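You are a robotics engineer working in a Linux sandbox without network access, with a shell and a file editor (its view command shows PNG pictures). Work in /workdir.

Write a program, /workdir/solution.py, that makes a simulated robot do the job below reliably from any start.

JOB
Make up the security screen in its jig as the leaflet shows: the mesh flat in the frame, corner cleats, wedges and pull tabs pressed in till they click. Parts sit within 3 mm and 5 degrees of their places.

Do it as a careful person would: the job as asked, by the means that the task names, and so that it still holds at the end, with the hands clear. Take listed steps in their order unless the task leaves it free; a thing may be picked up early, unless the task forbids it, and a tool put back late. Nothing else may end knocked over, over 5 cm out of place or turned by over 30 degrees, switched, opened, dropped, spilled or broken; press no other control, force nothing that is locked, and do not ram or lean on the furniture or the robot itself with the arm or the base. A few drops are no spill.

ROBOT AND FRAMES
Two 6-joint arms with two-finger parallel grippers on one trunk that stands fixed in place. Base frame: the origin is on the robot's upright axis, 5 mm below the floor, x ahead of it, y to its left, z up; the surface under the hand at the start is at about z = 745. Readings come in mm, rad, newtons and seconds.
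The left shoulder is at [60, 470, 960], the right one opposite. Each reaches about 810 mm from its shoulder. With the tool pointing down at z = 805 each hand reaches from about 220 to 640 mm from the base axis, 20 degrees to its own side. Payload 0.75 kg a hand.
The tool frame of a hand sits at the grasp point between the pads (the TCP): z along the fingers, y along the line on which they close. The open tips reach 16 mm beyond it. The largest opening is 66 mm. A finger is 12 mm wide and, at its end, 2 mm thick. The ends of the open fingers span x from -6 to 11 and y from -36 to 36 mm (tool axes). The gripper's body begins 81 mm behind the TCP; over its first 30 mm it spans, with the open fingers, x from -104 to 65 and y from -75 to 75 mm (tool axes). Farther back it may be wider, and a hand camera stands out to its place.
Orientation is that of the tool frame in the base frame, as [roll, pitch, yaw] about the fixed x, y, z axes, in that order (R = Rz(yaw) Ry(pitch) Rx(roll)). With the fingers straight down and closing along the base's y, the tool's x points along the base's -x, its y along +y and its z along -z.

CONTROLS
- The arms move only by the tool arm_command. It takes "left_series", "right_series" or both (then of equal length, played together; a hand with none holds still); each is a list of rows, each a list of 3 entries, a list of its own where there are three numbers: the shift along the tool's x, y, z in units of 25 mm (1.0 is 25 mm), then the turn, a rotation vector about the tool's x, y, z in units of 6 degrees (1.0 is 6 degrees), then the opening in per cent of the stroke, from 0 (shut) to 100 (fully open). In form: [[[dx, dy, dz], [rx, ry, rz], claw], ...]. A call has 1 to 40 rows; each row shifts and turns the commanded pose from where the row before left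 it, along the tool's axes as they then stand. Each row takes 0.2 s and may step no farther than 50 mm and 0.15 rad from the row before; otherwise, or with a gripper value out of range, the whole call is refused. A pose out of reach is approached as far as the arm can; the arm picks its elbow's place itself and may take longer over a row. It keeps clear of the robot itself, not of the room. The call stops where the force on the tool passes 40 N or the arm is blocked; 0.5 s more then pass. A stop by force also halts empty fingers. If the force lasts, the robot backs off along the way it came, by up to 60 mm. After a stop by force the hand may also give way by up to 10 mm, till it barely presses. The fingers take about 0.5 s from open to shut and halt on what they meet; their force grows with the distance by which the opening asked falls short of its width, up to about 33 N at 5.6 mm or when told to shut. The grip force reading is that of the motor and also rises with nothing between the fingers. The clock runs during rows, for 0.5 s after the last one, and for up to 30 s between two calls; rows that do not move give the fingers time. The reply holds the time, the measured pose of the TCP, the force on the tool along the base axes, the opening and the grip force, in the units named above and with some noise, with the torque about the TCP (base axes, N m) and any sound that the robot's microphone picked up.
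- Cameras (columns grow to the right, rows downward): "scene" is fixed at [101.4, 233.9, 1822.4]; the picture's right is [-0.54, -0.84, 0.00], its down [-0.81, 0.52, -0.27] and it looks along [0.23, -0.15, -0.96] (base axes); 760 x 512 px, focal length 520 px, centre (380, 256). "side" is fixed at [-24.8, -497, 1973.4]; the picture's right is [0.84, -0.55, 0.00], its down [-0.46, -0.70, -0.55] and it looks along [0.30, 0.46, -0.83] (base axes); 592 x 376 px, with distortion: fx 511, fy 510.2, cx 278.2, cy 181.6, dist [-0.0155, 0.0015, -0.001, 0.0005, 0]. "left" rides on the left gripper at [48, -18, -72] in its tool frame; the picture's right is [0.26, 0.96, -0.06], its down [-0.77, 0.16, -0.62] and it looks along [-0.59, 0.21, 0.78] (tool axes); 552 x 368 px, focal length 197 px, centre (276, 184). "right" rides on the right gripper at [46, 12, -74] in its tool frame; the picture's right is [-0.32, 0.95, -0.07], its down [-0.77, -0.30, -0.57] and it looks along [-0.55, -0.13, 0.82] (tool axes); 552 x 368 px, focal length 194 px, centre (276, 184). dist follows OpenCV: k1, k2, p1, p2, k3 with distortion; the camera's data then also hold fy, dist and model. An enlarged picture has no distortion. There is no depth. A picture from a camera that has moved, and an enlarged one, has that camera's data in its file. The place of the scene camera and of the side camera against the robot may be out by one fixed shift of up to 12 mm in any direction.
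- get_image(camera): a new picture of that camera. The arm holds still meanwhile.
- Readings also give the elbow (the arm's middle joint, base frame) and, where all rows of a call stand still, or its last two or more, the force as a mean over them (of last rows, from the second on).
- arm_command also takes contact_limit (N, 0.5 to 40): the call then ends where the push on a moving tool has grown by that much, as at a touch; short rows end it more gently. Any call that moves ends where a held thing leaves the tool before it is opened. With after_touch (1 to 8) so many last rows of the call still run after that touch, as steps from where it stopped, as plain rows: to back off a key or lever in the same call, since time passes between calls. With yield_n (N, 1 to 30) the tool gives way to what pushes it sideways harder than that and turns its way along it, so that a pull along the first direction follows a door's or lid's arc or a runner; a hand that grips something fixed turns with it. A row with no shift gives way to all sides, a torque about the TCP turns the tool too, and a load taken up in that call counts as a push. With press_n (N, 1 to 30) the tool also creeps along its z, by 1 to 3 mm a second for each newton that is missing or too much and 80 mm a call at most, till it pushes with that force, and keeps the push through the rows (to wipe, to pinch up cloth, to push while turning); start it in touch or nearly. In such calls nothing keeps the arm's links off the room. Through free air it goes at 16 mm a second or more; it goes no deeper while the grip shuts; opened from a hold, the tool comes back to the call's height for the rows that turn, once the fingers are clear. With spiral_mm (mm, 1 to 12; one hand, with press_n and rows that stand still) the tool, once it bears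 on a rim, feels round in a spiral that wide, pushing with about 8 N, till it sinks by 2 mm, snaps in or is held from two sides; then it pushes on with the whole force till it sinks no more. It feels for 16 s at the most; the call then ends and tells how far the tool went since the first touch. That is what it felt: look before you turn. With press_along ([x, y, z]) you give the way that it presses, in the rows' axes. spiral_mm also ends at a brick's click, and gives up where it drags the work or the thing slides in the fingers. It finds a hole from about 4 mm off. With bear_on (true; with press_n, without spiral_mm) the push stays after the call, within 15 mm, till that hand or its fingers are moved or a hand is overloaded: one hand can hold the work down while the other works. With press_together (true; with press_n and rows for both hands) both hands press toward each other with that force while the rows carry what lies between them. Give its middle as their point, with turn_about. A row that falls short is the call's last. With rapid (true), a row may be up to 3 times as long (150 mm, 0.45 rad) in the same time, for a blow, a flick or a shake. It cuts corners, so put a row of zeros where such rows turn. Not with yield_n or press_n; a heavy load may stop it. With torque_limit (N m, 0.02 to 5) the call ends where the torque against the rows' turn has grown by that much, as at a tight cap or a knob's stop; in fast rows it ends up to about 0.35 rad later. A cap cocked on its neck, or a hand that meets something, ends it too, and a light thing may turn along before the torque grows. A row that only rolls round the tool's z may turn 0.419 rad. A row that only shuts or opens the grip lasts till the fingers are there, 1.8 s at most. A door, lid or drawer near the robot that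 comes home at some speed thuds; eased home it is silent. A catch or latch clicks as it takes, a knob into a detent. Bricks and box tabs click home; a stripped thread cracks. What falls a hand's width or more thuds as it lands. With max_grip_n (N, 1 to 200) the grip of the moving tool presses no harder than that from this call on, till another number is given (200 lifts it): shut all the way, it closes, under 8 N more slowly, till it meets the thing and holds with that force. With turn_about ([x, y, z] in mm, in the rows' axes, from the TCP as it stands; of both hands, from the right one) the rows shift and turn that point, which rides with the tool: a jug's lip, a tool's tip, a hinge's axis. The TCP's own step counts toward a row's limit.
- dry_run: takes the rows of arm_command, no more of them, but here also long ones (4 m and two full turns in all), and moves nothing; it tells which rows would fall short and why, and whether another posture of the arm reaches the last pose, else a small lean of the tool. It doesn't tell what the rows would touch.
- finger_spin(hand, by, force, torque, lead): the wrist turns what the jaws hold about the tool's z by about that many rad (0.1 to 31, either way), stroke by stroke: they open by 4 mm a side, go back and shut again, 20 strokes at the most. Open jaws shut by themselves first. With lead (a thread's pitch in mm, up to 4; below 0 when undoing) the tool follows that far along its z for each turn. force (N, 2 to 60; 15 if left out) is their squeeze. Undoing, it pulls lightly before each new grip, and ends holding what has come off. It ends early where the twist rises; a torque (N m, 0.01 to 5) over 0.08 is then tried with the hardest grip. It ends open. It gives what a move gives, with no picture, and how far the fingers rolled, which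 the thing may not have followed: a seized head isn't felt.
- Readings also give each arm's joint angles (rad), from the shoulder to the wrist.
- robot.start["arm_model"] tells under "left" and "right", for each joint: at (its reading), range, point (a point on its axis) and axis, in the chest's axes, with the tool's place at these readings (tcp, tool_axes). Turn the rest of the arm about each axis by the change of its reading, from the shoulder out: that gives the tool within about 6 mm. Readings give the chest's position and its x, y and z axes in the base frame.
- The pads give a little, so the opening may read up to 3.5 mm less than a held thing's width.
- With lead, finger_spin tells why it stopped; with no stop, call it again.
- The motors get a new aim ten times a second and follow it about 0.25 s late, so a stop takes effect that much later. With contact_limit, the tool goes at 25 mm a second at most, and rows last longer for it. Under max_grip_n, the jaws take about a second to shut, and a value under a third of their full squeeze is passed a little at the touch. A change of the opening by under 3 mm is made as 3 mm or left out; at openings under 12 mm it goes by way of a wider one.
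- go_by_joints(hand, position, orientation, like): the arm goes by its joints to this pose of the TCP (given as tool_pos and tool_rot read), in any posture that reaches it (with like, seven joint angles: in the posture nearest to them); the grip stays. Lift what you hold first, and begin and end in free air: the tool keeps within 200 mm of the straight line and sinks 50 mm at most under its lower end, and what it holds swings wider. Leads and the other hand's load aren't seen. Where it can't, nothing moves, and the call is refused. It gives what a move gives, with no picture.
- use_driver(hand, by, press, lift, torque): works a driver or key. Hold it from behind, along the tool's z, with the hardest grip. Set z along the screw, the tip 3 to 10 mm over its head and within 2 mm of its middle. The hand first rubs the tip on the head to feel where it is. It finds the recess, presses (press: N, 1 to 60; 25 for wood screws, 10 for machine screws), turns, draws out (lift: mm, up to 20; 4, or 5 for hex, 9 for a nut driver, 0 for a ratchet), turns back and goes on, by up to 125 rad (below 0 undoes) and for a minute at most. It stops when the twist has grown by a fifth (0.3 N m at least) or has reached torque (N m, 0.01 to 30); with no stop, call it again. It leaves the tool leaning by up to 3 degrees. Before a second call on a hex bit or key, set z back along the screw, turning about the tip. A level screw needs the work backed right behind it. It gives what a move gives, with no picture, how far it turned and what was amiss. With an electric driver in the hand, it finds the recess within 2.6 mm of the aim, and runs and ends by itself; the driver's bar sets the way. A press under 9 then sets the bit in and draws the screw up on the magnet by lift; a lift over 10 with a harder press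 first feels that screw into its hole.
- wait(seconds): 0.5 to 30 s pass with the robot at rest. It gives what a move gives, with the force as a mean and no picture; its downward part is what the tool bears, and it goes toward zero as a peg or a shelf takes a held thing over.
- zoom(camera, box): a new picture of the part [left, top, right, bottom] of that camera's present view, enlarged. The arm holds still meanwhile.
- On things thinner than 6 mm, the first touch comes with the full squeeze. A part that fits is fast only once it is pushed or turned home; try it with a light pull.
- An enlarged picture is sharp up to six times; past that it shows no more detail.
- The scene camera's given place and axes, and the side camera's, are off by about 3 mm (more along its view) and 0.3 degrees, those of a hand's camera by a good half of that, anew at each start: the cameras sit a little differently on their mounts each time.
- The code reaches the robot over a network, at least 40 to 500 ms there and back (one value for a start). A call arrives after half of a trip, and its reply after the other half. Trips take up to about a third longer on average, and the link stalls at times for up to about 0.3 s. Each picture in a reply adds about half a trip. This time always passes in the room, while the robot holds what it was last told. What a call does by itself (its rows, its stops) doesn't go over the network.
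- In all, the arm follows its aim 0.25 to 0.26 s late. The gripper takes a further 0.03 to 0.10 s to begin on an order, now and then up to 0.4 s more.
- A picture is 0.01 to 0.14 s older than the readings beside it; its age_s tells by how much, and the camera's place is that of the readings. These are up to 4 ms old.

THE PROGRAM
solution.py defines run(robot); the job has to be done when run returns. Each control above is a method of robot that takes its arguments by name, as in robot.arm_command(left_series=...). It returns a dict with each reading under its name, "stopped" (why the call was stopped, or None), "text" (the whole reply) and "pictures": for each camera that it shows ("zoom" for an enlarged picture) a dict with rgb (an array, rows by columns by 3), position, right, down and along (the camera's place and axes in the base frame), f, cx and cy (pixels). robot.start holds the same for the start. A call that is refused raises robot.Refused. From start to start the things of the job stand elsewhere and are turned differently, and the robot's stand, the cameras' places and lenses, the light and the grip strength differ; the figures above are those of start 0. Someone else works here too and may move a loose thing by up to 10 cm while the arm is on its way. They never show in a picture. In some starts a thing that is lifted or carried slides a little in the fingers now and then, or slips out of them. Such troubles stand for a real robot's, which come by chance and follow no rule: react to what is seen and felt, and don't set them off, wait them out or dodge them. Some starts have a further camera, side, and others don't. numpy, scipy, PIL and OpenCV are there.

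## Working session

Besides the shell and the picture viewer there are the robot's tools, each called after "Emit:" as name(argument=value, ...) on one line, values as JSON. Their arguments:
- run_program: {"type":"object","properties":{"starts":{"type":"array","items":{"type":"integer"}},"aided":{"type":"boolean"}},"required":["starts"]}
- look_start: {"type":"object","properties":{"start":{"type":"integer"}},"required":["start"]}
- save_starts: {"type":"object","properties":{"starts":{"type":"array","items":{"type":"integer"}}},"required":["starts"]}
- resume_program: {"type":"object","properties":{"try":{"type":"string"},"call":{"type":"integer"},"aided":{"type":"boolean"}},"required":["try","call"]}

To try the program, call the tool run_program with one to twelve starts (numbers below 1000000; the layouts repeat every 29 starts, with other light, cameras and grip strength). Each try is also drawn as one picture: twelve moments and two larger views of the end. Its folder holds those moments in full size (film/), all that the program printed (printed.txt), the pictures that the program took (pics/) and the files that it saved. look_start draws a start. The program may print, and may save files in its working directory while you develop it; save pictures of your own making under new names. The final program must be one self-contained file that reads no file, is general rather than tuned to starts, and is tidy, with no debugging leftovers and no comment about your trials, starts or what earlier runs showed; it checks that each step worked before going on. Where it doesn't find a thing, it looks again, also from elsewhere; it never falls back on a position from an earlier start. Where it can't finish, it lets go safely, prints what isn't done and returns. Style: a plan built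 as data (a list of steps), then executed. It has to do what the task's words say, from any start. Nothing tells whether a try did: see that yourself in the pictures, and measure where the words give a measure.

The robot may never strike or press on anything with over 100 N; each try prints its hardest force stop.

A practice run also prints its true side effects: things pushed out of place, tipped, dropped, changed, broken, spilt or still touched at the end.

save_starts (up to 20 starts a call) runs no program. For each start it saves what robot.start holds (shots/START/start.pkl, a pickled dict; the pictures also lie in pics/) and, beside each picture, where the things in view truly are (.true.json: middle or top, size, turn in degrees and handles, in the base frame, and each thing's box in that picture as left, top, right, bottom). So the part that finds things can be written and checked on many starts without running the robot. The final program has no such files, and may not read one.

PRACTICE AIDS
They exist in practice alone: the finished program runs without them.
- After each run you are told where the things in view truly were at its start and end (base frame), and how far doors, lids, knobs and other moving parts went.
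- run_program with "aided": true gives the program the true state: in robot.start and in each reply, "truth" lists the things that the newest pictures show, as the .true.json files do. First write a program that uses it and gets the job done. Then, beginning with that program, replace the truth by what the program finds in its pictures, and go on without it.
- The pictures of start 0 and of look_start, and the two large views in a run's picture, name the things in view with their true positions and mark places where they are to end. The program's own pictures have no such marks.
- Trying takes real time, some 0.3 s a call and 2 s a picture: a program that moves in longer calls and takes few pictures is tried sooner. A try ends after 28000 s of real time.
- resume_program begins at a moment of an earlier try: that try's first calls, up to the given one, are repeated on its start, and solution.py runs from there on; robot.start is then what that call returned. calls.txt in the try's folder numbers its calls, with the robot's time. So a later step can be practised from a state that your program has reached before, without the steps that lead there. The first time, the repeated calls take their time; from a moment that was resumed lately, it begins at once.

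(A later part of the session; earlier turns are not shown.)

```bash
cd /workdir && sed -n 330,700p src/h_work.py
```

```text
        """Slides the mesh on the frame till it drops into its recess; tells whether it has."""
        if not self.bench.on_jig(thing.middle):
            return False
        fits = 0
        for _ in range(8):
            # A mesh that is caught on the rim by a hair seems to fit, too; a further push takes it in.
            # One that stays a single wire out however it is pushed has had its wires miscounted.
            self.watch_sheet(thing)
            goal = nearest_alike(thing, seat)
            aside = misfit(thing, goal)[0]
            fits = fits + 1 if aside < 1.4 else (fits + 0.35) * (aside < 1.4 + WIRE_PITCH)
            if fits >= 2:
                return True
            way = np.clip((inv(thing.pose) @ goal)[:3, 3], -0.5, 0.5) * (2, 2, 0)
            spots = [(*spot, cost - spot @ way / 60) for *spot, cost in top_spots(thing.kind)]
            hold = next(holds(self.arms, [thing.pose], touches(spots, 45), self.bench.bodies(thing)), None)
            if not hold:
                break
            twist = twist_between(thing.pose, goal @ shift(1.5 * way)) * (1, 1, 0, 0, 0, 1)
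            self.haul(Move(0, hold.arm, thing, hold.grip, twisted(thing.pose, twist), 'haul'))
        raise Trouble('the mesh does not drop into its recess')

    # ---- the steps

    def advance(self):
        """Does the next thing that the step needs; tells whether the step is done."""
        bench, step = self.bench, self.step
        seat = bench.jig @ shift((bench.scale - 1) * step.place[:3, 3]) @ step.place
        things = self.search(bench.kinds[step.kind])
        things = [thing for thing in things if thing.merit >= SURE] or things
        things = [thing for thing in things if bench.on_jig(thing.middle)] or things
        for thing in things:
            if step.finish(self, thing, seat):
                thing.pose, thing.seated = nearest_alike(thing, seat), True
                return True
        self.move = step.choose(bench, self.arms, things, seat, self.shunned)
        if not self.move:
            self.inspect(self.nearest_arm(things[0].middle), things[0])
            raise Trouble(f'no hand can take the {step.kind} as it lies')
        if self.move.manner == 'haul':
            self.inspect(self.move.arm, self.move.thing)
        getattr(self, self.move.manner)(self.move)
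        return False

    def free_hands(self):
        """Lays down what the hands hold, and lifts them clear."""
        for arm in set(self.arms) - self.parked:
            with contextlib.suppress(Trouble):
                if arm.load:
                    arm.glide(20 * Z)
                    self.set_down(put_aside(self.bench, self.move))
            if arm.load:
                corners = corners_of(Body(arm.load.kind.shape, arm.pose @ arm.load_in_tool))
                arm.sink(max((corners[:, 2] - self.bench.floor_under(corners, arm.load)).min(), 1))
                self.release(arm)
            else:
                arm.grip(arm.width + 12)
                arm.rise()

    def carry_out(self, step):
        """Works at the step till it has been checked as done; after trouble, it begins again with a new look."""
        self.step, self.move, self.shunned, self.nudges = step, None, [], itertools.cycle(NUDGES)
        self.drifts, troubled = dict.fromkeys(self.arms, np.zeros(3)), False
        for rounds in range(MOST_ROUNDS):
            try:
                if troubled:
                    self.free_hands()
                if troubled or not rounds:
                    self.survey(anew=not rounds)
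                troubled = False
                if self.advance():
                    return
            except Trouble as trouble:
                print(f'{step.title}: {trouble}')
                troubled = True
                if isinstance(trouble, Lost):
                    self.bench.lose(trouble.thing)
                if self.move:
                    self.shunned.append(self.move.grip.pose)
            if sum(arm.knocks for arm in self.arms) >= MOST_KNOCKS:
                raise Trouble('the arms keep meeting something')
            if self.bench.vain_searches[step.kind] >= MOST_SEARCHES:
                break
        raise Trouble('it has not worked after many attempts')


# ---------------------------------------------------------------- the plan

# place: in the jig's frame; the part is lined up at this height above it, and this far outward, before it goes in.
Step = namedtuple('Step', 'title kind place clicks choose finish height outward',
                  defaults=(False, part_move, Fitter.press_home, 13.0, 0.0))
NEAR, RIGHT, FAR, LEFT = range(4)


def frame_side(side, inward=0.0, up=0.0, along=0.0):
    """A pose on one side of the frame, in the jig's frame."""
    half, reach = (FRAME_LONG, FRAME_SHORT)[::SIDES[side % 2]]
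    return turn(side * np.pi / 2 * Z) @ shift(along * half, inward - reach, up)


PLAN = [
    Step('far long bar', 'long bar', frame_side(FAR)),
    Step('near long bar', 'long bar', frame_side(NEAR)),
    Step('left short bar', 'short bar', frame_side(LEFT), height=19.0, outward=1.2),
    Step('right short bar', 'short bar', frame_side(RIGHT), height=19.0, outward=1.2),
    Step('far left cleat', 'cleat', frame_side(LEFT, 0, 6.2, -1), clicks=True),
    Step('far right cleat', 'cleat', frame_side(FAR, 0, 6.2, -1), clicks=True),
    Step('near right cleat', 'cleat', frame_side(RIGHT, 0, 6.2, -1), clicks=True),
    Step('near left cleat', 'cleat', frame_side(NEAR, 0, 6.2, -1), clicks=True),
    Step('mesh', 'mesh', shift(BAR_LEDGE * Z), choose=sheet_move, finish=Fitter.ease_in),
    Step('far long wedge', 'long wedge', frame_side(FAR, 24.1, 7), clicks=True),
    Step('near long wedge', 'long wedge', frame_side(NEAR, 24.1, 7), clicks=True),
    Step('right short wedge', 'short wedge', frame_side(RIGHT, 24.1, 7), clicks=True),
    Step('left short wedge', 'short wedge', frame_side(LEFT, 24.1, 7), clicks=True),
    Step('left pull tab', 'tab', frame_side(LEFT, 8.6, 6.2), clicks=True, height=20.0),
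    Step('right pull tab', 'tab', frame_side(RIGHT, 8.6, 6.2), clicks=True, height=20.0),
]


def run(robot):
    fitter, done = Fitter(robot), 0
    try:
        for step in PLAN:
            fitter.carry_out(step)
            done += 1
    except (Trouble, robot.Refused) as trouble:
        print(f'Giving up: {trouble}.')
    with contextlib.suppress(Trouble, robot.Refused):
        fitter.free_hands()
        fitter.clear_view()
    print('Not done: ' + ', '.join(step.title for step in PLAN[done:]) if PLAN[done:] else 'The screen is made up.')
```

```bash
cd /workdir && cat src/d_bench.py
```

```text
# ---------------------------------------------------------------- what lies on the bench

# faces: the ways a part can lie, the usual ones first; tint: the weights of log colour that make it stand out.
Kind = namedtuple('Kind', 'name shape outline count symmetric tint faces rare_faces')
YELLOWISH, GREENISH, LIGHT, DIM = (1.0, 0.3, -0.9), (-1.3, 1.4, -0.25), (0.3, 0.3, 0.3), (-0.35, -0.2, -0.05)
TABLE_HEIGHT = 742.0
SURE, LIKELY = 1.05, 0.75
UNDRAWN = {'board': 1.0, 'mesh': 0.62}  # These don't look like their drawings, so their likeness is taken for granted.
HALF_TURN = turn(np.pi * Z)


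def rolled(*angles):
    return [turn(angle * DEG * X) for angle in angles]


def trapezium(length, width, mitre=0.0):
    x, y = length / 2, width / 2
    return np.array([(-x, -y), (x, -y), (x - mitre, y), (mitre - x, y), (-x, -y)])


def part_kinds(scale):
    """The kinds of loose things, the large ones first."""
    angle = np.array([(-24, -24), (24, -24), (24, -9), (-9, -9), (-9, 24), (-24, 24), (-24, -24)])
    flat, toppled, anyhow = (rolled(0), []), (rolled(0), rolled(180, 90)), (rolled(0, 49, 90, 180), [])
    rows = (('board', board_solids(), trapezium(140, 156), 1, True, YELLOWISH, *flat),
            ('mesh', mesh_solids(), trapezium(178, 118), 1, True, DIM, *flat),
            ('long bar', bar_solids(FRAME_LONG, False), trapezium(239, 36, 36), 2, False, GREENISH, *toppled),
            ('short bar', bar_solids(FRAME_SHORT, True), trapezium(179, 36, 36), 2, False, GREENISH, *toppled),
            ('long wedge', wedge_solids(103.5, 92), trapezium(207, 16), 2, True, DIM, *anyhow),
            ('short wedge', wedge_solids(57, 56.4), trapezium(114, 16), 2, True, DIM, *anyhow),
            ('cleat', cleat_solids(), angle, 4, False, LIGHT, *toppled),
            ('tab', tab_solids(), trapezium(28, 28), 2, True, DIM, rolled(90, 0), []))
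    return {name: Kind(name, Shape(solids, scale), outline * scale, *rest) for name, solids, outline, *rest in rows}


class Thing:
    """A loose thing, with the covariance of its pose about its middle and how well its model fitted the picture."""

    def __init__(self, kind, pose, doubt, merit=SURE):
        self.kind, self.pose, self.doubt, self.merit = kind, pose, doubt, merit
        self.clicked = self.seated = False

    @property
    def body(self):
        return Body(self.kind.shape, self.pose)

    @property
    def middle(self):
        return apply(self.pose, self.kind.shape.middle)


def corners_of(body):
    return apply(body.pose, body.shape.corners)


def lying(shape, face, x, y, yaw, floor):
    """The pose of a shape that lies on the given face, with its middle above (x, y)."""
    pose = turn(yaw * Z) @ face @ shift(-shape.middle)
    return shift(x, y, floor - apply(pose, shape.corners)[:, 2].min()) @ pose


class Plan:
    """A picture as seen from straight above, for finding outlines."""
    STEP, CORNER, SIZE = 2.5, np.array([100.0, -800.0]), (340, 640)
    PLACES = np.moveaxis(np.indices(SIZE), 0, -1) * STEP + CORNER

    def __init__(self, view, beyond_table):
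        self.view, self.height = view, TABLE_HEIGHT + 10
        pixels = view.project(np.dstack([self.PLACES, np.full(self.SIZE, self.height)]))[0]
        tones = cv2.GaussianBlur(np.log(sample(view.rgb, pixels) + 20), (0, 0), 0.9)
        reach = np.min([np.linalg.norm(self.PLACES - point[:2], axis=2) for point in SHOULDERS.values()], 0)
        self.shown = view.shows(pixels) & ~beyond_table
        self.free = self.shown & (reach < 780) & (np.abs(self.PLACES - (600, 30)) < (405, 660)).all(2)
        self.even = self.free & (cv2.morphologyEx(tones, cv2.MORPH_GRADIENT, np.ones((3, 3))).max(2) < 0.12)
        self.cast = np.median(tones[self.even], axis=0) if self.even.any() else np.zeros(3, np.float32)
        self.tones, self.ground = tones - self.cast, np.full(self.SIZE, -0.08, np.float32)
        self.changed = np.zeros(self.SIZE, bool)

    @classmethod
    def cells(cls, points):
        return np.round((points[..., :2] - cls.CORNER) / cls.STEP).astype(np.int32)

    @classmethod
    def area(cls, points):
        """The cells within the hull of the points."""
        mask = np.zeros(cls.SIZE, np.uint8)
        return cv2.fillConvexPoly(mask, cv2.convexHull(cls.cells(points)[:, ::-1]), 1).astype(bool)

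    @classmethod
    def read(cls, grid, points):
        return grid[tuple(np.moveaxis(np.clip(cls.cells(points), 0, np.subtract(cls.SIZE, 1)), -1, 0))]

    def lifted(self, place, height):
        """Where a thing that shows at this place of the plan really is, if it is that high."""
        eye = self.view.pose[:3, 3]
        return eye[:2] + (place - eye[:2]) * (eye[2] - height) / (eye[2] - self.height)

    def beyond_table(self):
        """The cells outside the hull of the even patches that have the table's colour."""
        count, labels = cv2.connectedComponents(cv2.erode(np.uint8(self.even), np.ones((7, 7))))
        grey = [k for k in range(1, count) if np.ptp(np.median(self.tones[labels == k], axis=0)) < 0.18]
        return self.free & ~self.area(self.PLACES[cv2.dilate(np.uint8(np.isin(labels, grey)), np.ones((11, 11))) > 0])

    def compare(self, earlier):
        """Marks the cells around which things look otherwise than in an earlier plan."""
        change = self.tones - earlier.tones
        change = np.abs(change - cv2.blur(change, (61, 61))).mean(2) > 0.08
        self.changed = cv2.blur(np.float32(change), (11, 11)) > 0.1

    def cover(self, body, but=False):
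        """Rules out what the body hides."""
        eye, corners = self.view.pose[:3, 3], corners_of(body)
        stretch = (eye[2] - self.height) / np.maximum(eye[2] - corners[:, 2:], 20)
        self.free &= ~self.area(eye + (corners - eye) * stretch) | but

    def note(self, thing):
        """Takes in a known thing.  Wedges lie on the board, and a dropped part may lie on the mesh or the frame."""
        if thing.kind.name == 'board':
            self.ground[self.area(corners_of(thing.body))] = -0.4
        elif thing.merit >= SURE or thing.seated:
            self.cover(thing.body, self.changed & (thing.seated or thing.kind.name == 'mesh'))

    def outlines(self, corners, tint, count, yaws, where=True, rims=False):
        """The best (score, place, yaw) at which a line through the corners shows, with the tint to its left.

        With rims, the tint may also be in the line alone.
        """
        slope = np.array(np.gradient(np.maximum(self.tones @ np.float32(tint), self.ground)))
        slope *= self.shown / np.sqrt((slope ** 2).sum(0) + 0.02 ** 2)
        radius = np.linalg.norm(corners, axis=1).max()
        rim = int(radius / self.STEP) + 3
        slope = np.pad(slope, ((0, 0), (rim, rim), (rim, rim)))
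        best, angles = np.zeros(self.SIZE, np.float32), np.zeros(self.SIZE)
        for yaw in np.arange(*yaws, 3.5 / radius):
            turned, sides = np.asarray(corners) @ turn(yaw * Z)[:2, :2].T, []
            for a, b in zip(turned, turned[1:]):
                inward = np.float32(unit(b - a)[::-1] * (-1, 1))
                field = inward[0] * slope[0] + inward[1] * slope[1]
                if rims:
                    field = np.maximum(field, -0.8 * np.roll(field, -np.round(1.6 * inward).astype(int), (0, 1)))
                points = np.linspace(a, b, 4 + int(np.linalg.norm(b - a) / 22))[1:-1] - inward
                cells = np.round(points / self.STEP).astype(int) + rim
                sides.append(sum(field[i:i + self.SIZE[0], j:j + self.SIZE[1]] for i, j in cells) / len(cells))
            score = 0.6 * sum(sides) / len(sides) + 0.4 * np.minimum.reduce(sides)
            angles[score > best] = yaw
            best = np.maximum(best, score)
        best, found = (best + 0.2 * self.changed) * self.free * where, []
        for _ in range(count):
            cell = np.unravel_index(best.argmax(), self.SIZE)
            found.append((best[cell], self.PLACES[cell], angles[cell]))
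            best[np.linalg.norm(self.PLACES - self.PLACES[cell], axis=2) < 15] = 0
        return found


class Bench:
    """The jig and the things around it, as the scene camera shows them."""

    def __init__(self, robot):
        self.robot = robot
        self.things, self.lost, self.vain_searches = [], [], Counter()
        self.fixtures = {f'trunk {k}': Body(Shape([solid]), np.eye(4)) for k, solid in enumerate(trunk_solids())}
        self.overview = self.earlier = self.scale = self.kinds = self.footprints = None
        self.beyond_table = np.zeros(Plan.SIZE, bool)

    @property
    def jig(self):
        return self.fixtures['jig'].pose

    def bodies(self, *but):
        return [*self.fixtures.values(), *(thing.body for thing in self.things if thing not in but)]

    def of_kind(self, name):
        return [thing for thing in self.things if thing.kind.name == name]

    def loose(self, name):
        return [thing for thing in self.of_kind(name) if not thing.seated]

    def on_jig(self, point):
        return (np.abs(apply(inv(self.jig), point)) < self.fixtures['jig'].shape.high)[:2].all()

    def lose(self, thing):
        self.things.remove(thing)
        self.lost.append(thing)

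    def times_lost(self, thing):
        return sum(other.kind is thing.kind and np.linalg.norm(other.middle - thing.middle) < 10 for other in self.lost)

    def prepared(self, view, kind, point):
        return view.woven(point) if kind.name == 'mesh' else view

    def look(self):
        self.overview = View(self.robot.get_image(camera='scene')['pictures']['scene'])
        return Plan(self.overview, self.beyond_table)

    def close_up(self, point, radius):
        view = self.overview
        pixel, depth = view.project(point)
        half = view.size * np.clip(view.focal * (radius + 15) / depth / view.size[1], 1 / 12, 1 / 2)
        pixel = np.clip(pixel, half, view.size - half)
        box = np.clip(np.r_[pixel - half, pixel + half], 0, np.tile(view.size, 2))
        return View(self.robot.zoom(camera='scene', box=box.tolist())['pictures']['zoom'])

    def find_jig(self):
        """Finds the jig, whose apparent size gives the size of all parts, and the leaflet behind it."""
        plan, trials = self.look(), []
        for scale in (0.94, 0.98, 1.02, 1.06):
            trials.append((*plan.outlines(trapezium(280, 220) * scale, YELLOWISH, 1, (0, np.pi))[0], scale))
        _, place, yaw, scale = max(trials, key=lambda trial: trial[0])
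        pose = shift(*place, TABLE_HEIGHT + PLATE * scale) @ turn((yaw - np.pi) * Z)
        view = self.close_up(pose[:3, 3], 185)
        eye = view.pose[:3, 3]
        for size in (5.0, 1.0):
            ray = np.r_[unit(pose[:3, 3] - eye), 0, 0, 0] * 5 * size
            doubt = doubt_of(size, (0.02, 0.02, 0.3 * size)) + np.outer(ray, ray)
            found = match([(view, [])], [Body(Shape(jig_solids(), scale), pose)], pose[:3, 3], doubt)
            pose = found.motion @ pose
            ratio = (eye[2] - TABLE_HEIGHT) / (eye[2] - pose[2, 3] + PLATE * scale)
            pose[:3, 3], scale = eye + ratio * (pose[:3, 3] - eye), scale * ratio
        if found.share < 0.35:
            raise Trouble('the jig is not to be seen')
        self.scale, self.kinds, self.beyond_table = scale, part_kinds(scale), plan.beyond_table()
        self.fixtures['jig'] = Body(Shape(jig_solids(), scale), pose)

        behind = (plan.PLACES - pose[:2, 3]) @ pose[:2, :2]
        where = (np.abs(behind[..., 0]) < 250) & (behind[..., 1] > 110) & (behind[..., 1] < 330)
        lower_edge = [(x, 0) for x in (-215, -100, 0, 100, 215)]
        score, place, yaw = plan.outlines(lower_edge, LIGHT, 1, (-120 * DEG, -60 * DEG), where)[0]
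        if score > 0.2:
            self.fixtures['leaflet'] = Body(Shape(leaflet_solids()), shift(*place, TABLE_HEIGHT) @ turn(yaw * Z))

    def floor_under(self, points, *but):
        return heights_under(points, self.bodies(*but), TABLE_HEIGHT)

    def free_places(self, thing, face):
        """Poses in which the thing could lie firmly on the table or on the work, and how awkward they are."""
        shape, jig = thing.kind.shape, self.fixtures['jig']
        worktop, work, heights = Plan.area(self.footprints), Plan.area(corners_of(jig)), np.full(Plan.SIZE, TABLE_HEIGHT)
        heights[work] = self.floor_under(Plan.PLACES[work], thing)
        for body in self.bodies(thing, *(other for other in self.things if other.seated)):
            if body is not jig:
                heights[Plan.area(corners_of(body))] = np.inf
        points = shape.points[np.argsort(shape.rank)[:60]]
        spread = apply(lying(shape, face, 0, 0, 0, 0), points)[:, :2]
        ends = np.c_[spread > 0.4 * spread.max(0), spread < 0.4 * spread.min(0)]
        found = []
        for level in (0, PLATE, PLATE + STOP_HEIGHT, PLATE + BAR_HEIGHT):
            floor = TABLE_HEIGHT + level * self.scale
            room = cv2.distanceTransform(np.uint8(heights < floor + 1), cv2.DIST_L2, 3) * Plan.STEP * worktop
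            middles = Plan.PLACES[::6, ::6][((room > 10) & (work | (level == 0)))[::6, ::6]]
            poses = np.array([lying(shape, face, 0, 0, yaw * DEG, floor) for yaw in range(0, 360, 10)])
            poses = (np.array([shift(x, y, 0) for x, y in middles]).reshape(-1, 1, 4, 4) @ poses).reshape(-1, 4, 4)
            outline = points @ poses[:, :2, :3].transpose(0, 2, 1) + poses[:, None, :2, 3]
            least, borne = Plan.read(room, outline).min(1), Plan.read(heights, outline) > floor - 1
            hidden = (level > 0) / 2 + 1.5 * (level > PLATE + STOP_HEIGHT and thing.kind.tint == DIM)
            costs = (np.linalg.norm(poses[:, :2, 3] - self.jig[:2, 3], axis=1) / 1500 + hidden
                     + 2 * np.maximum(1 - least / 40, 0) ** 2 + 0.8 * (1 - borne.mean(1)))
            firm = (least > 8) & (borne @ ends).all(1)
            found.append((poses[firm], costs[firm]))
        return (np.concatenate(column) for column in zip(*found))

    def support(self, kind, face, place, yaw):
        """The height of what a thing at this place would lie on, and whether it would lie level."""
        shape = kind.shape
        if kind.name == 'board':
            return TABLE_HEIGHT, True
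        if kind.name == 'mesh':
            return TABLE_HEIGHT + REST_HEIGHT, True
        floors = self.floor_under(apply(lying(shape, face, *place, yaw, 0), shape.points[shape.rank < 0.1]))
        low, floor = np.percentile(floors, (20, 75))
        for board in self.of_kind('board'):
            parallel = abs(wrap(4 * (yaw - heading(board.pose)))) < 4 * 8 * DEG
            on_it = np.abs(apply(inv(board.pose), np.r_[place, 0])[:2]).max() < 80 * self.scale
            if 'wedge' in kind.name and parallel and on_it and face[2, 2] > 0.99:
                return TABLE_HEIGHT + BOARD_FLOOR * self.scale, True
        return floor, floor - low < 1

    def examine(self, plan, kind, place, yaw, faces):
        """Takes a closer look at an outline; gives the thing in the pose that fits best."""
        shape, trials, sight, view = kind.shape, [], None, None
        for face in faces:
            floor, level = self.support(kind, face, place, yaw)
            lean = 1.0 if level else 4.0
            x, y = plan.lifted(place, floor + 0.7 * np.ptp(apply(face, shape.corners)[:, 2]))
            if not view:
                sight = self.close_up([x, y, floor], shape.radius) if plan.view is self.overview else plan.view
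                view = self.prepared(sight, kind, [x, y, floor])
            ways = 4 if shape.radius < 45 or kind.name == 'board' else 2
            for way in range(ways // 2 if kind.symmetric and abs(face[2, 2]) > 0.99 else ways):
                pose = lying(shape, face, x, y, yaw + way * 2 * np.pi / ways, floor)
                axes = turn(heading(pose) * Z)
                roll = 4.0 if kind.name == 'tab' else 0.5 * lean ** 2
                slack = 9.0 if kind.name in UNDRAWN else 4.0
                doubt = doubt_of((slack, slack, 0.2 * lean ** 2), (roll, 0.1 * lean ** 2, 220 / shape.radius), axes)
                found = match([(view, self.bodies())], [Body(shape, pose)], apply(pose, shape.middle), doubt)
                doubt = doubt_of((1.5 * lean, 1.5 * lean, lean), (2 * roll + 2, lean, 50 / shape.radius), axes)
                thing = Thing(kind, found.motion @ pose, doubt)
                like = UNDRAWN.get(kind.name) or likeness(sight, thing.body, self.bodies(), TABLE_HEIGHT, plan.cast)
                thing.merit = min(like + found.share, 5 * like) * ~Plan.read(self.beyond_table, thing.middle)
                trials.append((like + found.share / 2 + 0.02 * (face is kind.faces[0]), thing))
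            if level and floor > TABLE_HEIGHT + 1 and trials[0][1].merit > SURE:
                break
        return max(trials, key=lambda trial: trial[0])[1]

    def find(self, plan, kind, where=True):
        """Adds the missing things of this kind that the plan shows."""
        def missing():
            return len(self.of_kind(kind.name)) < kind.count

        def add(thing):
            self.things.append(thing)
            plan.note(thing)

        if not missing():
            return
        for thing in self.things:
            plan.note(thing)
        doubtful, yaws = [], (0, np.pi * (2 - kind.symmetric))
        for score, place, yaw in plan.outlines(kind.outline, kind.tint, 12, yaws, where, kind.name not in UNDRAWN):
            if score > 0.4 and missing() and plan.read(plan.free, place):
                thing = self.examine(plan, kind, place, yaw, kind.faces)
                if thing.merit < LIKELY and score > 0.7 and kind.rare_faces:
                    thing = self.examine(plan, kind, place, yaw, kind.faces + kind.rare_faces)
                thing.merit += min(score, 1) - 0.8
                trust = thing.merit - 0.1 * self.times_lost(thing)
                if trust >= SURE:
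                    add(thing)
                elif thing.merit > LIKELY - 0.1 * self.vain_searches[kind.name]:
                    doubtful.append((trust, place, thing))
        for _, place, thing in sorted(doubtful, key=lambda row: -row[0]):
            if missing() and plan.read(plan.free, place):
                add(thing)

    def mesh_on_frame(self, margin=0.0):
        """The pose of the mesh against the frame, taken to lie half sunk into its recess; None if it isn't there."""
        shape, pose = self.kinds['mesh'].shape, self.jig @ shift((BAR_LEDGE + BAR_HEIGHT) / 2 * self.scale * Z)
        view = self.close_up(pose[:3, 3], shape.radius + margin)
        pose, share = match_weave(view, Body(shape, pose))
        frame = [thing.body for thing in self.things if thing.seated]
        if share < 0.33 or not frame:
            return None
        sights = [(view, [Body(shape, pose), self.fixtures['jig']])]
        return inv(match(sights, frame, self.jig[:3, 3], doubt_of((1.5, 1.5, 0.01), (0.01, 0.01, 0.5))).motion) @ pose

    def survey(self, wanted, anew):
        """Looks for the wanted kind, and for other things where something has changed since the last look anew.

        Things on the jig are left as they are known, as the hands have seen them better.
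        """
        def holds_good(thing):
            moved = plan.changed[Plan.area(corners_of(thing.body))].mean() > 0.1
            return self.on_jig(thing.middle) or not moved and (thing.merit >= SURE or thing.kind.name != wanted)

        plan = self.look()
        plan.compare(self.earlier or plan)
        self.things = list(filter(holds_good, self.things))
        boards = set(self.of_kind('board'))
        if 'leaflet' in self.fixtures:
            plan.cover(self.fixtures['leaflet'])
        if wanted == 'mesh' and not self.of_kind('mesh'):
            pose = self.mesh_on_frame()
            self.things += [Thing(self.kinds['mesh'], pose, doubt_of(2, 1))] * (pose is not None)
        for kind in self.kinds.values():
            self.find(plan, kind, kind.name == wanted or not self.earlier or plan.changed)
        for board in set(self.of_kind('board')) - boards:
            self.things.remove(board)
            self.things.append(self.examine(plan, board.kind, board.middle[:2], heading(board.pose), rolled(0)))
        if anew or not self.earlier:
            self.earlier = plan
        for mesh in self.of_kind('mesh'):
            under = shift(*mesh.middle[:2], TABLE_HEIGHT) @ turn(heading(mesh.pose) * Z)
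            self.fixtures.setdefault('rest', Body(Shape(rest_solids()), under))
        if self.footprints is None:
            self.footprints = np.vstack([corners_of(self.fixtures['jig']), *(corners_of(t.body) for t in self.things)])
```

```bash
cd /workdir && cat src/b_shape.py src/a_geom.py
```

```text
# ---------------------------------------------------------------- solid models

# A solid is a convex body through rings of equally many points; its edges may be rounded.
Solid = namedtuple('Solid', 'rings colour rounding', defaults=(0.0,))
Body = namedtuple('Body', 'shape pose')

GREY, YELLOW, BROWN, GREEN = (120, 120, 118), (215, 180, 105), (190, 140, 80), (48, 92, 60)
WHITE, DARK, BLACK = (225, 222, 210), (58, 58, 56), (44, 44, 44)


def block(xs, ys, zs, colour, rounding=0.0, top=None, foot=None):
    """A box; top and foot give the width and height of a chamfer there."""
    (x0, x1), (y0, y1), (z0, z1) = sorted(xs), sorted(ys), zs
    levels = [(z0, foot[0]), (z0 + foot[1], 0)] if foot else [(z0, 0)]
    levels += [(z1 - top[1], 0), (z1, top[0])] if top else [(z1, 0)]
    return Solid([[(x0 + d, y0 + d, z), (x1 - d, y0 + d, z), (x1 - d, y1 - d, z), (x0 + d, y1 - d, z)]
                  for z, d in levels], colour, rounding)


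def faces_and_edges(rings):
    """The planes of a convex solid, and its edges with the normals of the two faces beside each."""
    count, sides = rings.shape[:2]
    following = np.roll(rings, -1, 1)
    walls = np.cross(following[1:] - rings[:-1], rings[1:] - following[:-1]).reshape(-1, 3)
    lids = [np.cross(ring[1] - ring[0], ring[2] - ring[0]) for ring in (rings[0], rings[-1])]
    anchors = np.vstack([rings[:-1].reshape(-1, 3), rings[0, 0], rings[-1, 0]])
    normals = unit(np.vstack([walls, lids]))
    normals *= np.sign(((anchors - rings.mean((0, 1))) * normals).sum(1))[:, None]
    edges = []
    for level, i in itertools.product(range(count), range(sides)):
        below = (level - 1) * sides + i if level else -2
        above = level * sides + i if level < count - 1 else -1
        edges.append((rings[level, i], following[level, i], normals[below], normals[above]))
        if level < count - 1:
            beside = level * sides + (i - 1) % sides
            edges.append((rings[level, i], rings[level + 1, i], normals[beside], normals[above]))
    return np.c_[normals, (normals * anchors).sum(1)], edges


class Shape:
    """A union of solids, with points sampled along their edges."""
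    SPACING = 1.2

    def __init__(self, solids, scale=1.0):
        planes, rows, corners = [], [], []
        for solid in solids:
            rings = np.array(solid.rings, float) * scale
            faces, edges = faces_and_edges(rings)
            planes.append(faces)
            corners.append(rings.reshape(-1, 3))
            for a, b, first, second in edges:
                count = max(1, round(np.linalg.norm(b - a) / self.SPACING))
                points = a + np.outer((np.arange(count) + 0.5) / count, b - a)
                rows.append(np.c_[points, np.tile(np.r_[unit(b - a), first, second, solid.rounding], (count, 1))])
        most = max(len(faces) for faces in planes)
        planes = np.array([faces[np.arange(most) % len(faces)] for faces in planes])
        self.normals, self.offsets = planes[..., :3], planes[..., 3]
        self.colours = np.array([solid.colour for solid in solids], float)
        self.lows, self.highs = (np.array([pick(c, axis=0) for c in corners]) for pick in (np.min, np.max))
        self.corners = np.vstack(corners)
        self.low, self.high = self.corners.min(0), self.corners.max(0)
        self.middle = (self.low + self.high) / 2
        self.radius = np.linalg.norm(self.high - self.low) / 2
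        rows = np.vstack(rows)
        self.points, self.tangents, self.first, self.second = np.split(rows[:, :12], 4, axis=1)
        self.rounding = rows[:, 12]
        self.rank = np.arange(len(rows)) * 0.6180339887 % 1
        self.probes = np.vstack([self.corners, self.points[self.rank < 0.2]])

    def distance(self, points, within=30.0):
        """About how far the points lie outside the shape, up to a limit; below zero inside."""
        result = np.full(len(points), within)
        near = np.flatnonzero(((points > self.low - within) & (points < self.high + within)).all(1))
        if len(near):
            heights = (points[near] @ self.normals.reshape(-1, 3).T).reshape(-1, *self.offsets.shape)
            result[near] = np.minimum((heights - self.offsets).max(2).min(1), within)
        return result

    def cast(self, eye, rays):
        """For the rays that hit the shape: their numbers, lengths, and the normals and colours they meet."""
        rays = np.where(np.abs(rays) < 1e-9, 1e-9, rays)

        def passes(low, high, directions):
            a, b = (low - eye) / directions, (high - eye) / directions
            return np.maximum(np.minimum(a, b).max(-1), 0) <= np.maximum(a, b).min(-1)

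        near = np.flatnonzero(passes(self.low, self.high, rays))
        ray, solid = np.nonzero(passes(self.lows, self.highs, rays[near, None]))
        ray = near[ray]
        rate = np.einsum('nkj,nj->nk', self.normals[solid], rays[ray])
        rate = np.where(np.abs(rate) < 1e-12, 1e-12, rate)
        crossing = (self.offsets - self.normals @ eye)[solid] / rate
        entries = np.where(rate < 0, crossing, -np.inf)
        length = entries.max(1)
        hits = np.flatnonzero((length > 0) & (length < np.where(rate > 0, crossing, np.inf).min(1)))
        hits = hits[np.argsort(length[hits])]
        hits = hits[np.unique(ray[hits], return_index=True)[1]]
        return ray[hits], length[hits], self.normals[solid[hits], entries[hits].argmax(1)], self.colours[solid[hits]]


def gap(body, others, within=30.0):
    """About how far a body is from the nearest of the others, up to a limit."""
    least = within
    for other in others:
        motion = inv(other.pose) @ body.pose
        spacing = np.linalg.norm(apply(motion, body.shape.middle) - other.shape.middle)
        if spacing < body.shape.radius + other.shape.radius + within:
            least = min(least, other.shape.distance(apply(motion, body.shape.probes), within).min(),
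                        body.shape.distance(apply(inv(motion), other.shape.probes), within).min())
    return least


SIDES = (1, -1)
QUARTERS = tuple(itertools.product(SIDES, SIDES))
FRAME_LONG, FRAME_SHORT = 120.0, 90.0
BAR_WIDTH, BAR_HEIGHT, BAR_FLOOR, BAR_LEDGE = 36.0, 14.0, 6.0, 11.4
PLATE, STOP_HEIGHT, REST_HEIGHT, BOARD_FLOOR = 12.0, 6.8, 26.5, 9.0
MESH_LONG, MESH_SHORT, WIRE_PITCH = 90.0, 60.0, 60 / 23


def jig_solids():
    """Origin in the middle of the plate's top, x along the long bars."""
    solids = [block((-140, 140), (-110, 110), (-PLATE, 0), YELLOW, 1.5)]
    stops = (((120.4, 134.4), (44.4, 104.4)), ((74.4, 122.4), (90.4, 104.4)), ((58, 83.6), (28, 53.6)))
    for (a, b), (xs, ys) in itertools.product(QUARTERS, stops):
        solids.append(block(np.multiply(a, xs), np.multiply(b, ys), (0, STOP_HEIGHT), BROWN, top=(2, 3)))
    return solids


def bar_solids(half, pocket):
    """Origin under the middle of the outer wall, y inward."""
    steps = (0, 2.4, 14.8, 20.9, 27.3, 29.3, BAR_WIDTH)
    heights = (BAR_HEIGHT, BAR_FLOOR, BAR_HEIGHT, BAR_FLOOR, BAR_HEIGHT, BAR_LEDGE)
    solids = [Solid([[(end * (half - 0.35 - y), y, z) for y, z in ((a, 0), (b, 0), (b, h), (a, h))]
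                     for end in SIDES], GREEN) for a, b, h in zip(steps, steps[1:], heights)]
    ribs = [block((end * 13.3, end * 19), (2.4, 14.8), (BAR_FLOOR, BAR_HEIGHT), GREEN) for end in SIDES]
    return solids + ribs * pocket


def cleat_solids():
    """Origin under the outer corner, the legs along x and y."""
    head, plug = ((0.3, 48.3), (0.3, 15.2)), ((2.7, 47.3), (2.7, 14.5))
    return ([block(*head[::way], (7.8, 15.6), WHITE, 1.0) for way in SIDES]
            + [block(*plug[::way], (0, 7.8), WHITE, foot=(1.2, 1.8)) for way in SIDES])


def wedge_solids(half, tongue):
    """Origin under the middle of the tongue, x along it."""
    return [block((-half, half), (-8, 8), (7, 15), DARK, 1.5),
            block((-tongue, tongue), (-3, 3), (0, 7), DARK, foot=(1.1, 1.4))]


def tab_solids():
    """Origin under the middle of the plug, x along it."""
    return [block((-13, 13), (-5.8, 5.8), (0, 7.8), DARK, foot=(1.2, 1.8)),
            block((-16, 16), (-6.7, 6.7), (7.8, 12), DARK, 0.9),
            block((-13, 13), (-3.5, 3.5), (12, 28.6), DARK, 2.0)]


def mesh_solids():
    return [block((-MESH_LONG, MESH_LONG), (-MESH_SHORT, MESH_SHORT), (0, 2), DARK)]


def rest_solids():
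    """The room that the rest takes up under the mesh, however it is turned."""
    rest = block((-51, 51), (-29, 29), (0, REST_HEIGHT - 3), BROWN)
    return [Solid(apply(turn(angle * DEG * Z), rest.rings), BROWN) for angle in (-30, 0, 30)]


def board_solids():
    """Origin under the middle of the wedge board, x along its four grooves."""
    walls = (-78, -66.3, -59.7, -24.3, -17.7, 17.7, 24.3, 59.7, 66.3, 78)
    return ([block((-70, 70), (-78, 78), (0, BOARD_FLOOR), YELLOW)]
            + [block((-70, 70), ys, (BOARD_FLOOR, 16), YELLOW) for ys in zip(walls[::2], walls[1::2])])


TIP, HAND_CAMERA = np.array([3.4, 0.0, 15.4]), np.array([47.0, 0.0, -73.0])
FINGER_SECTIONS = ((15.4, -1.3, 8.6, -0.1, 0.7), (-30, -16.3, 17.9, 3.6, 20.5), (-62, -30, 26, 5, 36))


@functools.lru_cache(maxsize=200)
def finger_shape(opening, sections=FINGER_SECTIONS):
    """Both fingers in the tool frame."""
    solids = []
    for side in SIDES:
        rings = [[(x, side * (opening / 2 + y), z) for x, y in ((x0, y0), (x1, y0), (x1, y1), (x0, y1))]
                 for z, x0, x1, y0, y1 in sections]
        solids += [Solid(pair, BLACK) for pair in zip(rings, rings[1:])]
    return Shape(solids)


GRIPPER = Shape([block((-104, 65), (-75, 75), (-111, -81), BLACK), block((-60, 60), (-60, 60), (-230, -111), BLACK),
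                 block((28, 68), (-42, 42), (-81, -60), BLACK)])


def trunk_solids():
    """The robot's plinth, and the room that each arm keeps free round its own foot."""
    ring = [97 * turn(k * np.pi / 4 * Z)[:3, 0] for k in range(8)]
    feet = [Solid([shoulder + ring + z * Z for z in (-220, 40)], BLACK) for shoulder in SHOULDERS.values()]
    return [block((-100, 160), (-590, 590), (740, 800), BLACK), *feet]


def leaflet_solids():
    """Origin under the middle of the lower edge; it leans back along y."""
    return [Solid([[(x, 0, 0), (x, 155, 270), (x, 220, 0)] for x in (-225, 225)], WHITE)]


"""Makes up the small security screen in its jig, in the order of the leaflet.

Every part has a solid model.  The scene camera finds the jig and the loose parts; the hand cameras
match the same models' edges to steer the fingers onto a part and the held part into its seat.
Lengths are in mm, angles in rad, poses are 4 x 4 matrices.
"""
import contextlib
import copy
import functools
import itertools
import operator
import re
from collections import Counter, namedtuple

import cv2
import numpy as np
from scipy.ndimage import gaussian_filter1d
from scipy.spatial.distance import cdist
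from scipy.spatial.transform import Rotation

DEG = np.pi / 180
X, Y, Z = np.eye(3)
SHOULDERS = {'left': np.array([60.0, 470.0, 960.0]), 'right': np.array([60.0, -470.0, 960.0])}


class Trouble(Exception):
    """Something did not work out as it should."""


class Lost(Trouble):
    """It is no longer known where a thing is."""

    def __init__(self, thing, how):
        super().__init__(f'the {thing.kind.name} {how}')
        self.thing = thing


# ---------------------------------------------------------------- poses

def unit(v):
    return v / np.maximum(np.linalg.norm(v, axis=-1, keepdims=True), 1e-12)


def shift(x, y=None, z=None):
    pose = np.eye(4)
    pose[:3, 3] = x if y is None else (x, y, z)
    return pose


def turn(vector, about=None):
    """The turn by a rotation vector about a point."""
    pose = np.eye(4)
    pose[:3, :3] = cv2.Rodrigues(np.asarray(vector, float))[0]
    if about is not None:
        pose[:3, 3] = about - pose[:3, :3] @ about
    return pose


def inv(pose):
    back = np.eye(4)
    back[:3, :3] = pose[:3, :3].T
    back[:3, 3] = -pose[:3, :3].T @ pose[:3, 3]
    return back


def apply(pose, points):
    return np.asarray(points, float) @ pose[:3, :3].T + pose[:3, 3]


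def rotvec(pose):
    return Rotation.from_matrix(pose[:3, :3]).as_rotvec()


def twisted(pose, twist, about=None):
    """The pose shifted by twist[:3] and turned by twist[3:] about a point (its origin by default)."""
    return shift(twist[:3]) @ turn(twist[3:], pose[:3, 3] if about is None else about) @ pose


def twist_between(start, end, about=None):
    about = start[:3, 3] if about is None else about
    motion = end @ inv(start)
    return np.r_[apply(motion, about) - about, rotvec(motion)]


def apart(first, second, points):
    """How far the points of a body move, at most, along each axis between two of its poses."""
    return np.abs(apply(first, points) - apply(second, points)).max(0)


def heading(pose):
    return np.arctan2(pose[1, 0], pose[0, 0])


def wrap(angle):
    return (angle + np.pi) % (2 * np.pi) - np.pi
```

```bash
cd /workdir && cat dev/dbg.py dev/drop.py dev/x6.py dev/rec.py tools/ed.py
```

```text
import pickle,os
np.set_printoptions(linewidth=200,suppress=True,precision=1)
def note(*a): LOG.append(('note',' '.join(str(x) for x in a)))
def tw(a,b,about=None):
    t=twist_between(a,b,about); return np.r_[t[:3],t[3:]/DEG]
_arr=Arm.arrive
def arrive(s,pose,*a,**k):
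    _arr(s,pose,*a,**k); LOG.append(('move','arrive %s lag %s'%(tw(pose,s.pose),((joints_of(s.side,s.aim)-s.joints)*1000).round().astype(int))))
Arm.arrive=arrive
_gl=Arm.glide
def glide(s,step,*a,**k):
    p=shift(step)@s.pose; r=_gl(s,step,*a,**k); LOG.append(('move','glide %s err %s'%(step,tw(p,s.pose)))); return r
Arm.glide=glide
def save_state(f):
    b=f.bench
    A=[({k:v for k,v in vars(a).items() if k not in('robot','calibration','load')},vars(a.calibration),a in f.parked,a in f.calibrated) for a in f.arms]
    T=[{**vars(t),'kind':t.kind.name} for t in b.things]
    LOG.append(('state',pickle.dumps((A,T,(b.footprints,np.packbits(b.beyond_table),b.earlier.tones.astype('f2')),b.scale,{k:v.pose for k,v in b.fixtures.items()}))))
def load_state(f,blob):
    A,T,fp,s,F=pickle.loads(blob)
    b=f.bench
    if isinstance(fp,tuple):
        fp,bt,tn=fp; b.beyond_table=np.unpackbits(bt).reshape(Plan.SIZE)>0; b.earlier=Plan.__new__(Plan); b.earlier.tones=tn.astype('f4')
    b.footprints=fp; b.scale=s; b.kinds=part_kinds(s)
    b.fixtures.update({k:Body({'jig':Shape(jig_solids(),s),'leaflet':Shape(leaflet_solids()),'rest':Shape(rest_solids())}[k],v) for k,v in F.items() if k in('jig','leaflet','rest')})
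    b.things=[]
    for d in T:
        t=Thing(None,None,None); vars(t).update(d); t.kind=b.kinds[t.kind]; b.things.append(t)
    for a,(v,c,p,k) in zip(f.arms,A):
        vars(a).update(v); vars(a.calibration).update(c)
        if p: f.parked.add(a)
        if k: f.calibrated.add(a)
RESUME=[]; LAST=99
_co=Fitter.carry_out; _init=Fitter.__init__
def init(f,robot):
    _init(f,robot); f.skip=0
    if robot.start['time']>1:
        for run_ in RESUME:
            t=None
            for l in pickle.load(open('/workdir/runs/%s/log.pkl'%run_,'rb')):
                if l[0]=='call' and isinstance(l[4],dict): t,n=l[4].get('time'),l[1]
                if l[0]=='state' and t and abs(t-robot.start['time'])<.15 and not f.skip: load_state(f,l[1]); f.skip=sum(t.seated for t in f.bench.things); robot.n=n
        assert f.skip,'no state'
def carry_out(f,step):
    k=[s.title for s in PLAN].index(step.title)
    if k<f.skip or k>LAST: return
    note('STEP',k,step.title); _co(f,step); save_state(f)
Fitter.carry_out=carry_out; Fitter.__init__=init
def logged(cls,name,fmt):
    old=getattr(cls,name)
    def new(s,*a,**k):
        try: r=old(s,*a,**k)
        except Trouble as e: note('  !',name,e); raise
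        note('  ',name,fmt(s,r,*a)); return r
    setattr(cls,name,new)
def seat_of(f): return f.bench.jig@shift((f.bench.scale-1)*f.step.place[:3,3])@f.step.place
def off(f,t):
    g=nearest_alike(t,seat_of(f)); return tw(np.eye(4),inv(g)@t.pose,t.kind.shape.middle)
def gtxt(m): return '%s cost %.1f at %s z %s'%(m.arm.side,m.cost,apply(m.grip.pose,TIP),np.degrees(np.arcsin(m.grip.pose[:2,2])).round())
for n in ('seat','spread'): logged(Fitter,n,lambda f,r,m:'%s off %s click %s'%(gtxt(m),off(f,m.thing),m.thing.clicked))
for n in ('relay','haul'): logged(Fitter,n,lambda f,r,m:'%s to %s'%(gtxt(m),m.thing.middle))
logged(Fitter,'pick',lambda f,r,m:'w %.1f in hand %s'%(m.arm.width,tw(np.eye(4),m.grip.pose@m.arm.load_in_tool,apply(m.grip.pose,TIP))))
logged(Fitter,'touch',lambda f,r,*a:'%.1f'%r)
logged(Fitter,'lower',lambda f,r,m,*a:'%s'%tw(np.eye(4),inv(m.goal)@m.arm.pose@m.arm.load_in_tool,m.thing.kind.shape.middle))
logged(Fitter,'inspect',lambda f,r,a,t:'%s'%off(f,t))
logged(Fitter,'watch_sheet',lambda f,r,t:'%s %s'%(off(f,t),np.array(misfit(t,seat_of(f)))))
logged(Fitter,'survey',lambda f,r,*a:' '.join('%s%.1f%s%s'%(''.join(w[0] for w in t.kind.name.split()),t.merit,t.middle.round().astype(int),'' if t.pose[2,2]>.95 else '/%d'%np.degrees(np.arccos(t.pose[2,2]))) for t in f.bench.things if not t.seated and t.kind.name==f.step.kind))
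logged(Arm,'press',lambda a,r,F:'%s %s'%(F,r))
def true_of(t):
    for l in LOG[::-1]:
        if l[0]=='call' and isinstance(l[4],dict) and l[4].get('pictures'):
            T=[(np.linalg.norm(np.array(x['centre'])-t.middle),k,x) for k,x in enumerate(l[4].get('truth',[])) if t.kind.name.split()[-1] in x['name'] and 'board' not in x['name'] and 'rest' not in x['name']]
            if not T: return ''
            x=min(T)[2]; return 'TRUE d%s tilt %d vs %.0f'%((np.array(x['centre'])-t.middle).round().astype(int),x['tilt'],np.degrees(np.arccos(min(1,t.pose[2,2]))))
logged(Fitter,'watch_load',lambda f,r,a,*x:true_of(a.load))
logged(Fitter,'review',lambda f,r,a,t,s:'%s %s %s'%(r,off(f,t),true_of(t)))
RNG=np.random.default_rng(); DROPS=Counter([RNG.choice(['long wedge','short wedge']),RNG.choice(['cleat','tab'])])
_pick=Fitter.pick; _send=Arm.send
def pick(f,move):
    t=move.thing; move.arm.fuse=None
    if DROPS[t.kind.name]>0 and not getattr(f,'dropped',None)==f.step.title and (t.pose[2,2]>.9 or t.kind.name=='tab'): move.arm.fuse=int(RNG.integers(3,32)); Arm.f=f
    _pick(f,move)
def send(a,aims,touching=False):
    if a.load and getattr(a,'fuse',None):
        if len(aims)>=a.fuse:
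            n,a.fuse=a.fuse,None; _send(a,aims[:n],touching); t,a.load=a.load,None; DROPS[t.kind.name]-=1; a.f.dropped=a.f.step.title
            a.opening=a.width+12; _send(a,(aims+aims[-1:]*3)[n:n+3],touching); note('   DROP',a.tip); a.grip(0); raise Lost(t,'slipped out of the fingers')
        a.fuse-=len(aims)
    return _send(a,aims,touching)
Fitter.pick=pick; Arm.send=send
_co2=Fitter.carry_out
def carry_out2(f,step):
    try: _co2(f,step)
    except Trouble as e:
        if 'bar' in step.kind: raise
        print('FAILED',step.title,e); f.free_hands(); f.bench.vain_searches.clear()
        if sum(a.knocks for a in f.arms)>=MOST_KNOCKS: raise
Fitter.carry_out=carry_out2; MOST_ROUNDS=9; MOST_SEARCHES=1
import pickle,traceback,time
CAP=1300
_run=run; _match=match; LOG=[]
SHAPES={}; LASTPIC=[0]; _vi=View.__init__; _wo=View.woven
def vinit(s,*a,**k): _vi(s,*a,**k); s.n=LASTPIC[0]; s.wov=None
def woven(s,*a): v=_wo(s,*a); v.wov=a; return v
View.__init__=vinit; View.woven=woven; _si=Shape.__init__
def sinit(s,solids,scale=1.0): _si(s,solids,scale); s.key=len(SHAPES); SHAPES[s.key]=([tuple(x) for x in solids],scale)
Shape.__init__=sinit; LOG.append(('shapes',SHAPES))
def match(sights,bodies,pivot,doubt):
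    m=_match(sights,bodies,pivot,doubt); t=twist_between(np.eye(4),m.motion,pivot); B=lambda bs:[(b.shape.key,b.pose.astype('f4')) for b in bs]
    who=[f.name for f in traceback.extract_stack()[:-1] if f.name not in('new','<genexpr>')]
    LOG.append(('match','.'.join(who[-2:]),m.share,m.count,t,([(v.n,v.wov,v.pose.copy(),B(o)) for v,o in sights],B(bodies),np.array(pivot),doubt.copy()),m.score)); return m
class Rec:
    def __init__(s,r): s.r=r; s.start=r.start; s.Refused=r.Refused; s.n=0; LOG.append(('start',s.strip(r.start)))
    def strip(s,r):
        d=dict(r)
        if d.get('pictures'): d['pictures']={k:{a:(cv2.imencode('.png',np.asarray(b))[1] if a=='rgb' else b) for a,b in p.items()} for k,p in d['pictures'].items()}
        return d
    def __getattr__(s,name):
        def call(**k):
            if s.n>CAP: raise SystemExit('call cap')
            s.n+=1; LASTPIC[0]=s.n; who=[f.name for f in traceback.extract_stack()[-10:-1]]
            try: r=getattr(s.r,name)(**k)
            except s.r.Refused as e: LOG.append(('call',s.n,name,k,str(e),who)); raise
            LOG.append(('call',s.n,name,k,s.strip(r),who)); return r
        return call
def run(robot):
    try: _run(Rec(robot))
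    except Exception: print('CRASH',traceback.format_exc(limit=-2)[-420:])
    finally: pickle.dump(LOG,open('log.pkl','wb'))

_print=print
def print(*a):
    LOG.append(('note','PRINT '+' '.join(map(str,a))))
    if re.match('CRASH|FAILED|Giving|Not done|The screen',str(a[0])): _print(*a)
def sub(f,a,b):
    f='/workdir/src/'+f if '/' not in f else f
    s=open(f).read(); assert s.count(a)==1,(f,s.count(a),a); open(f,'w').write(s.replace(a,b))
def between(f,a,b,new):
    f='/workdir/src/'+f if '/' not in f else f
    s=open(f).read(); assert s.count(a)==1,(f,s.count(a),a); i=s.index(a); j=s.index(b,i+1) if b else len(s); open(f,'w').write(s[:i]+new+s[j:])
```

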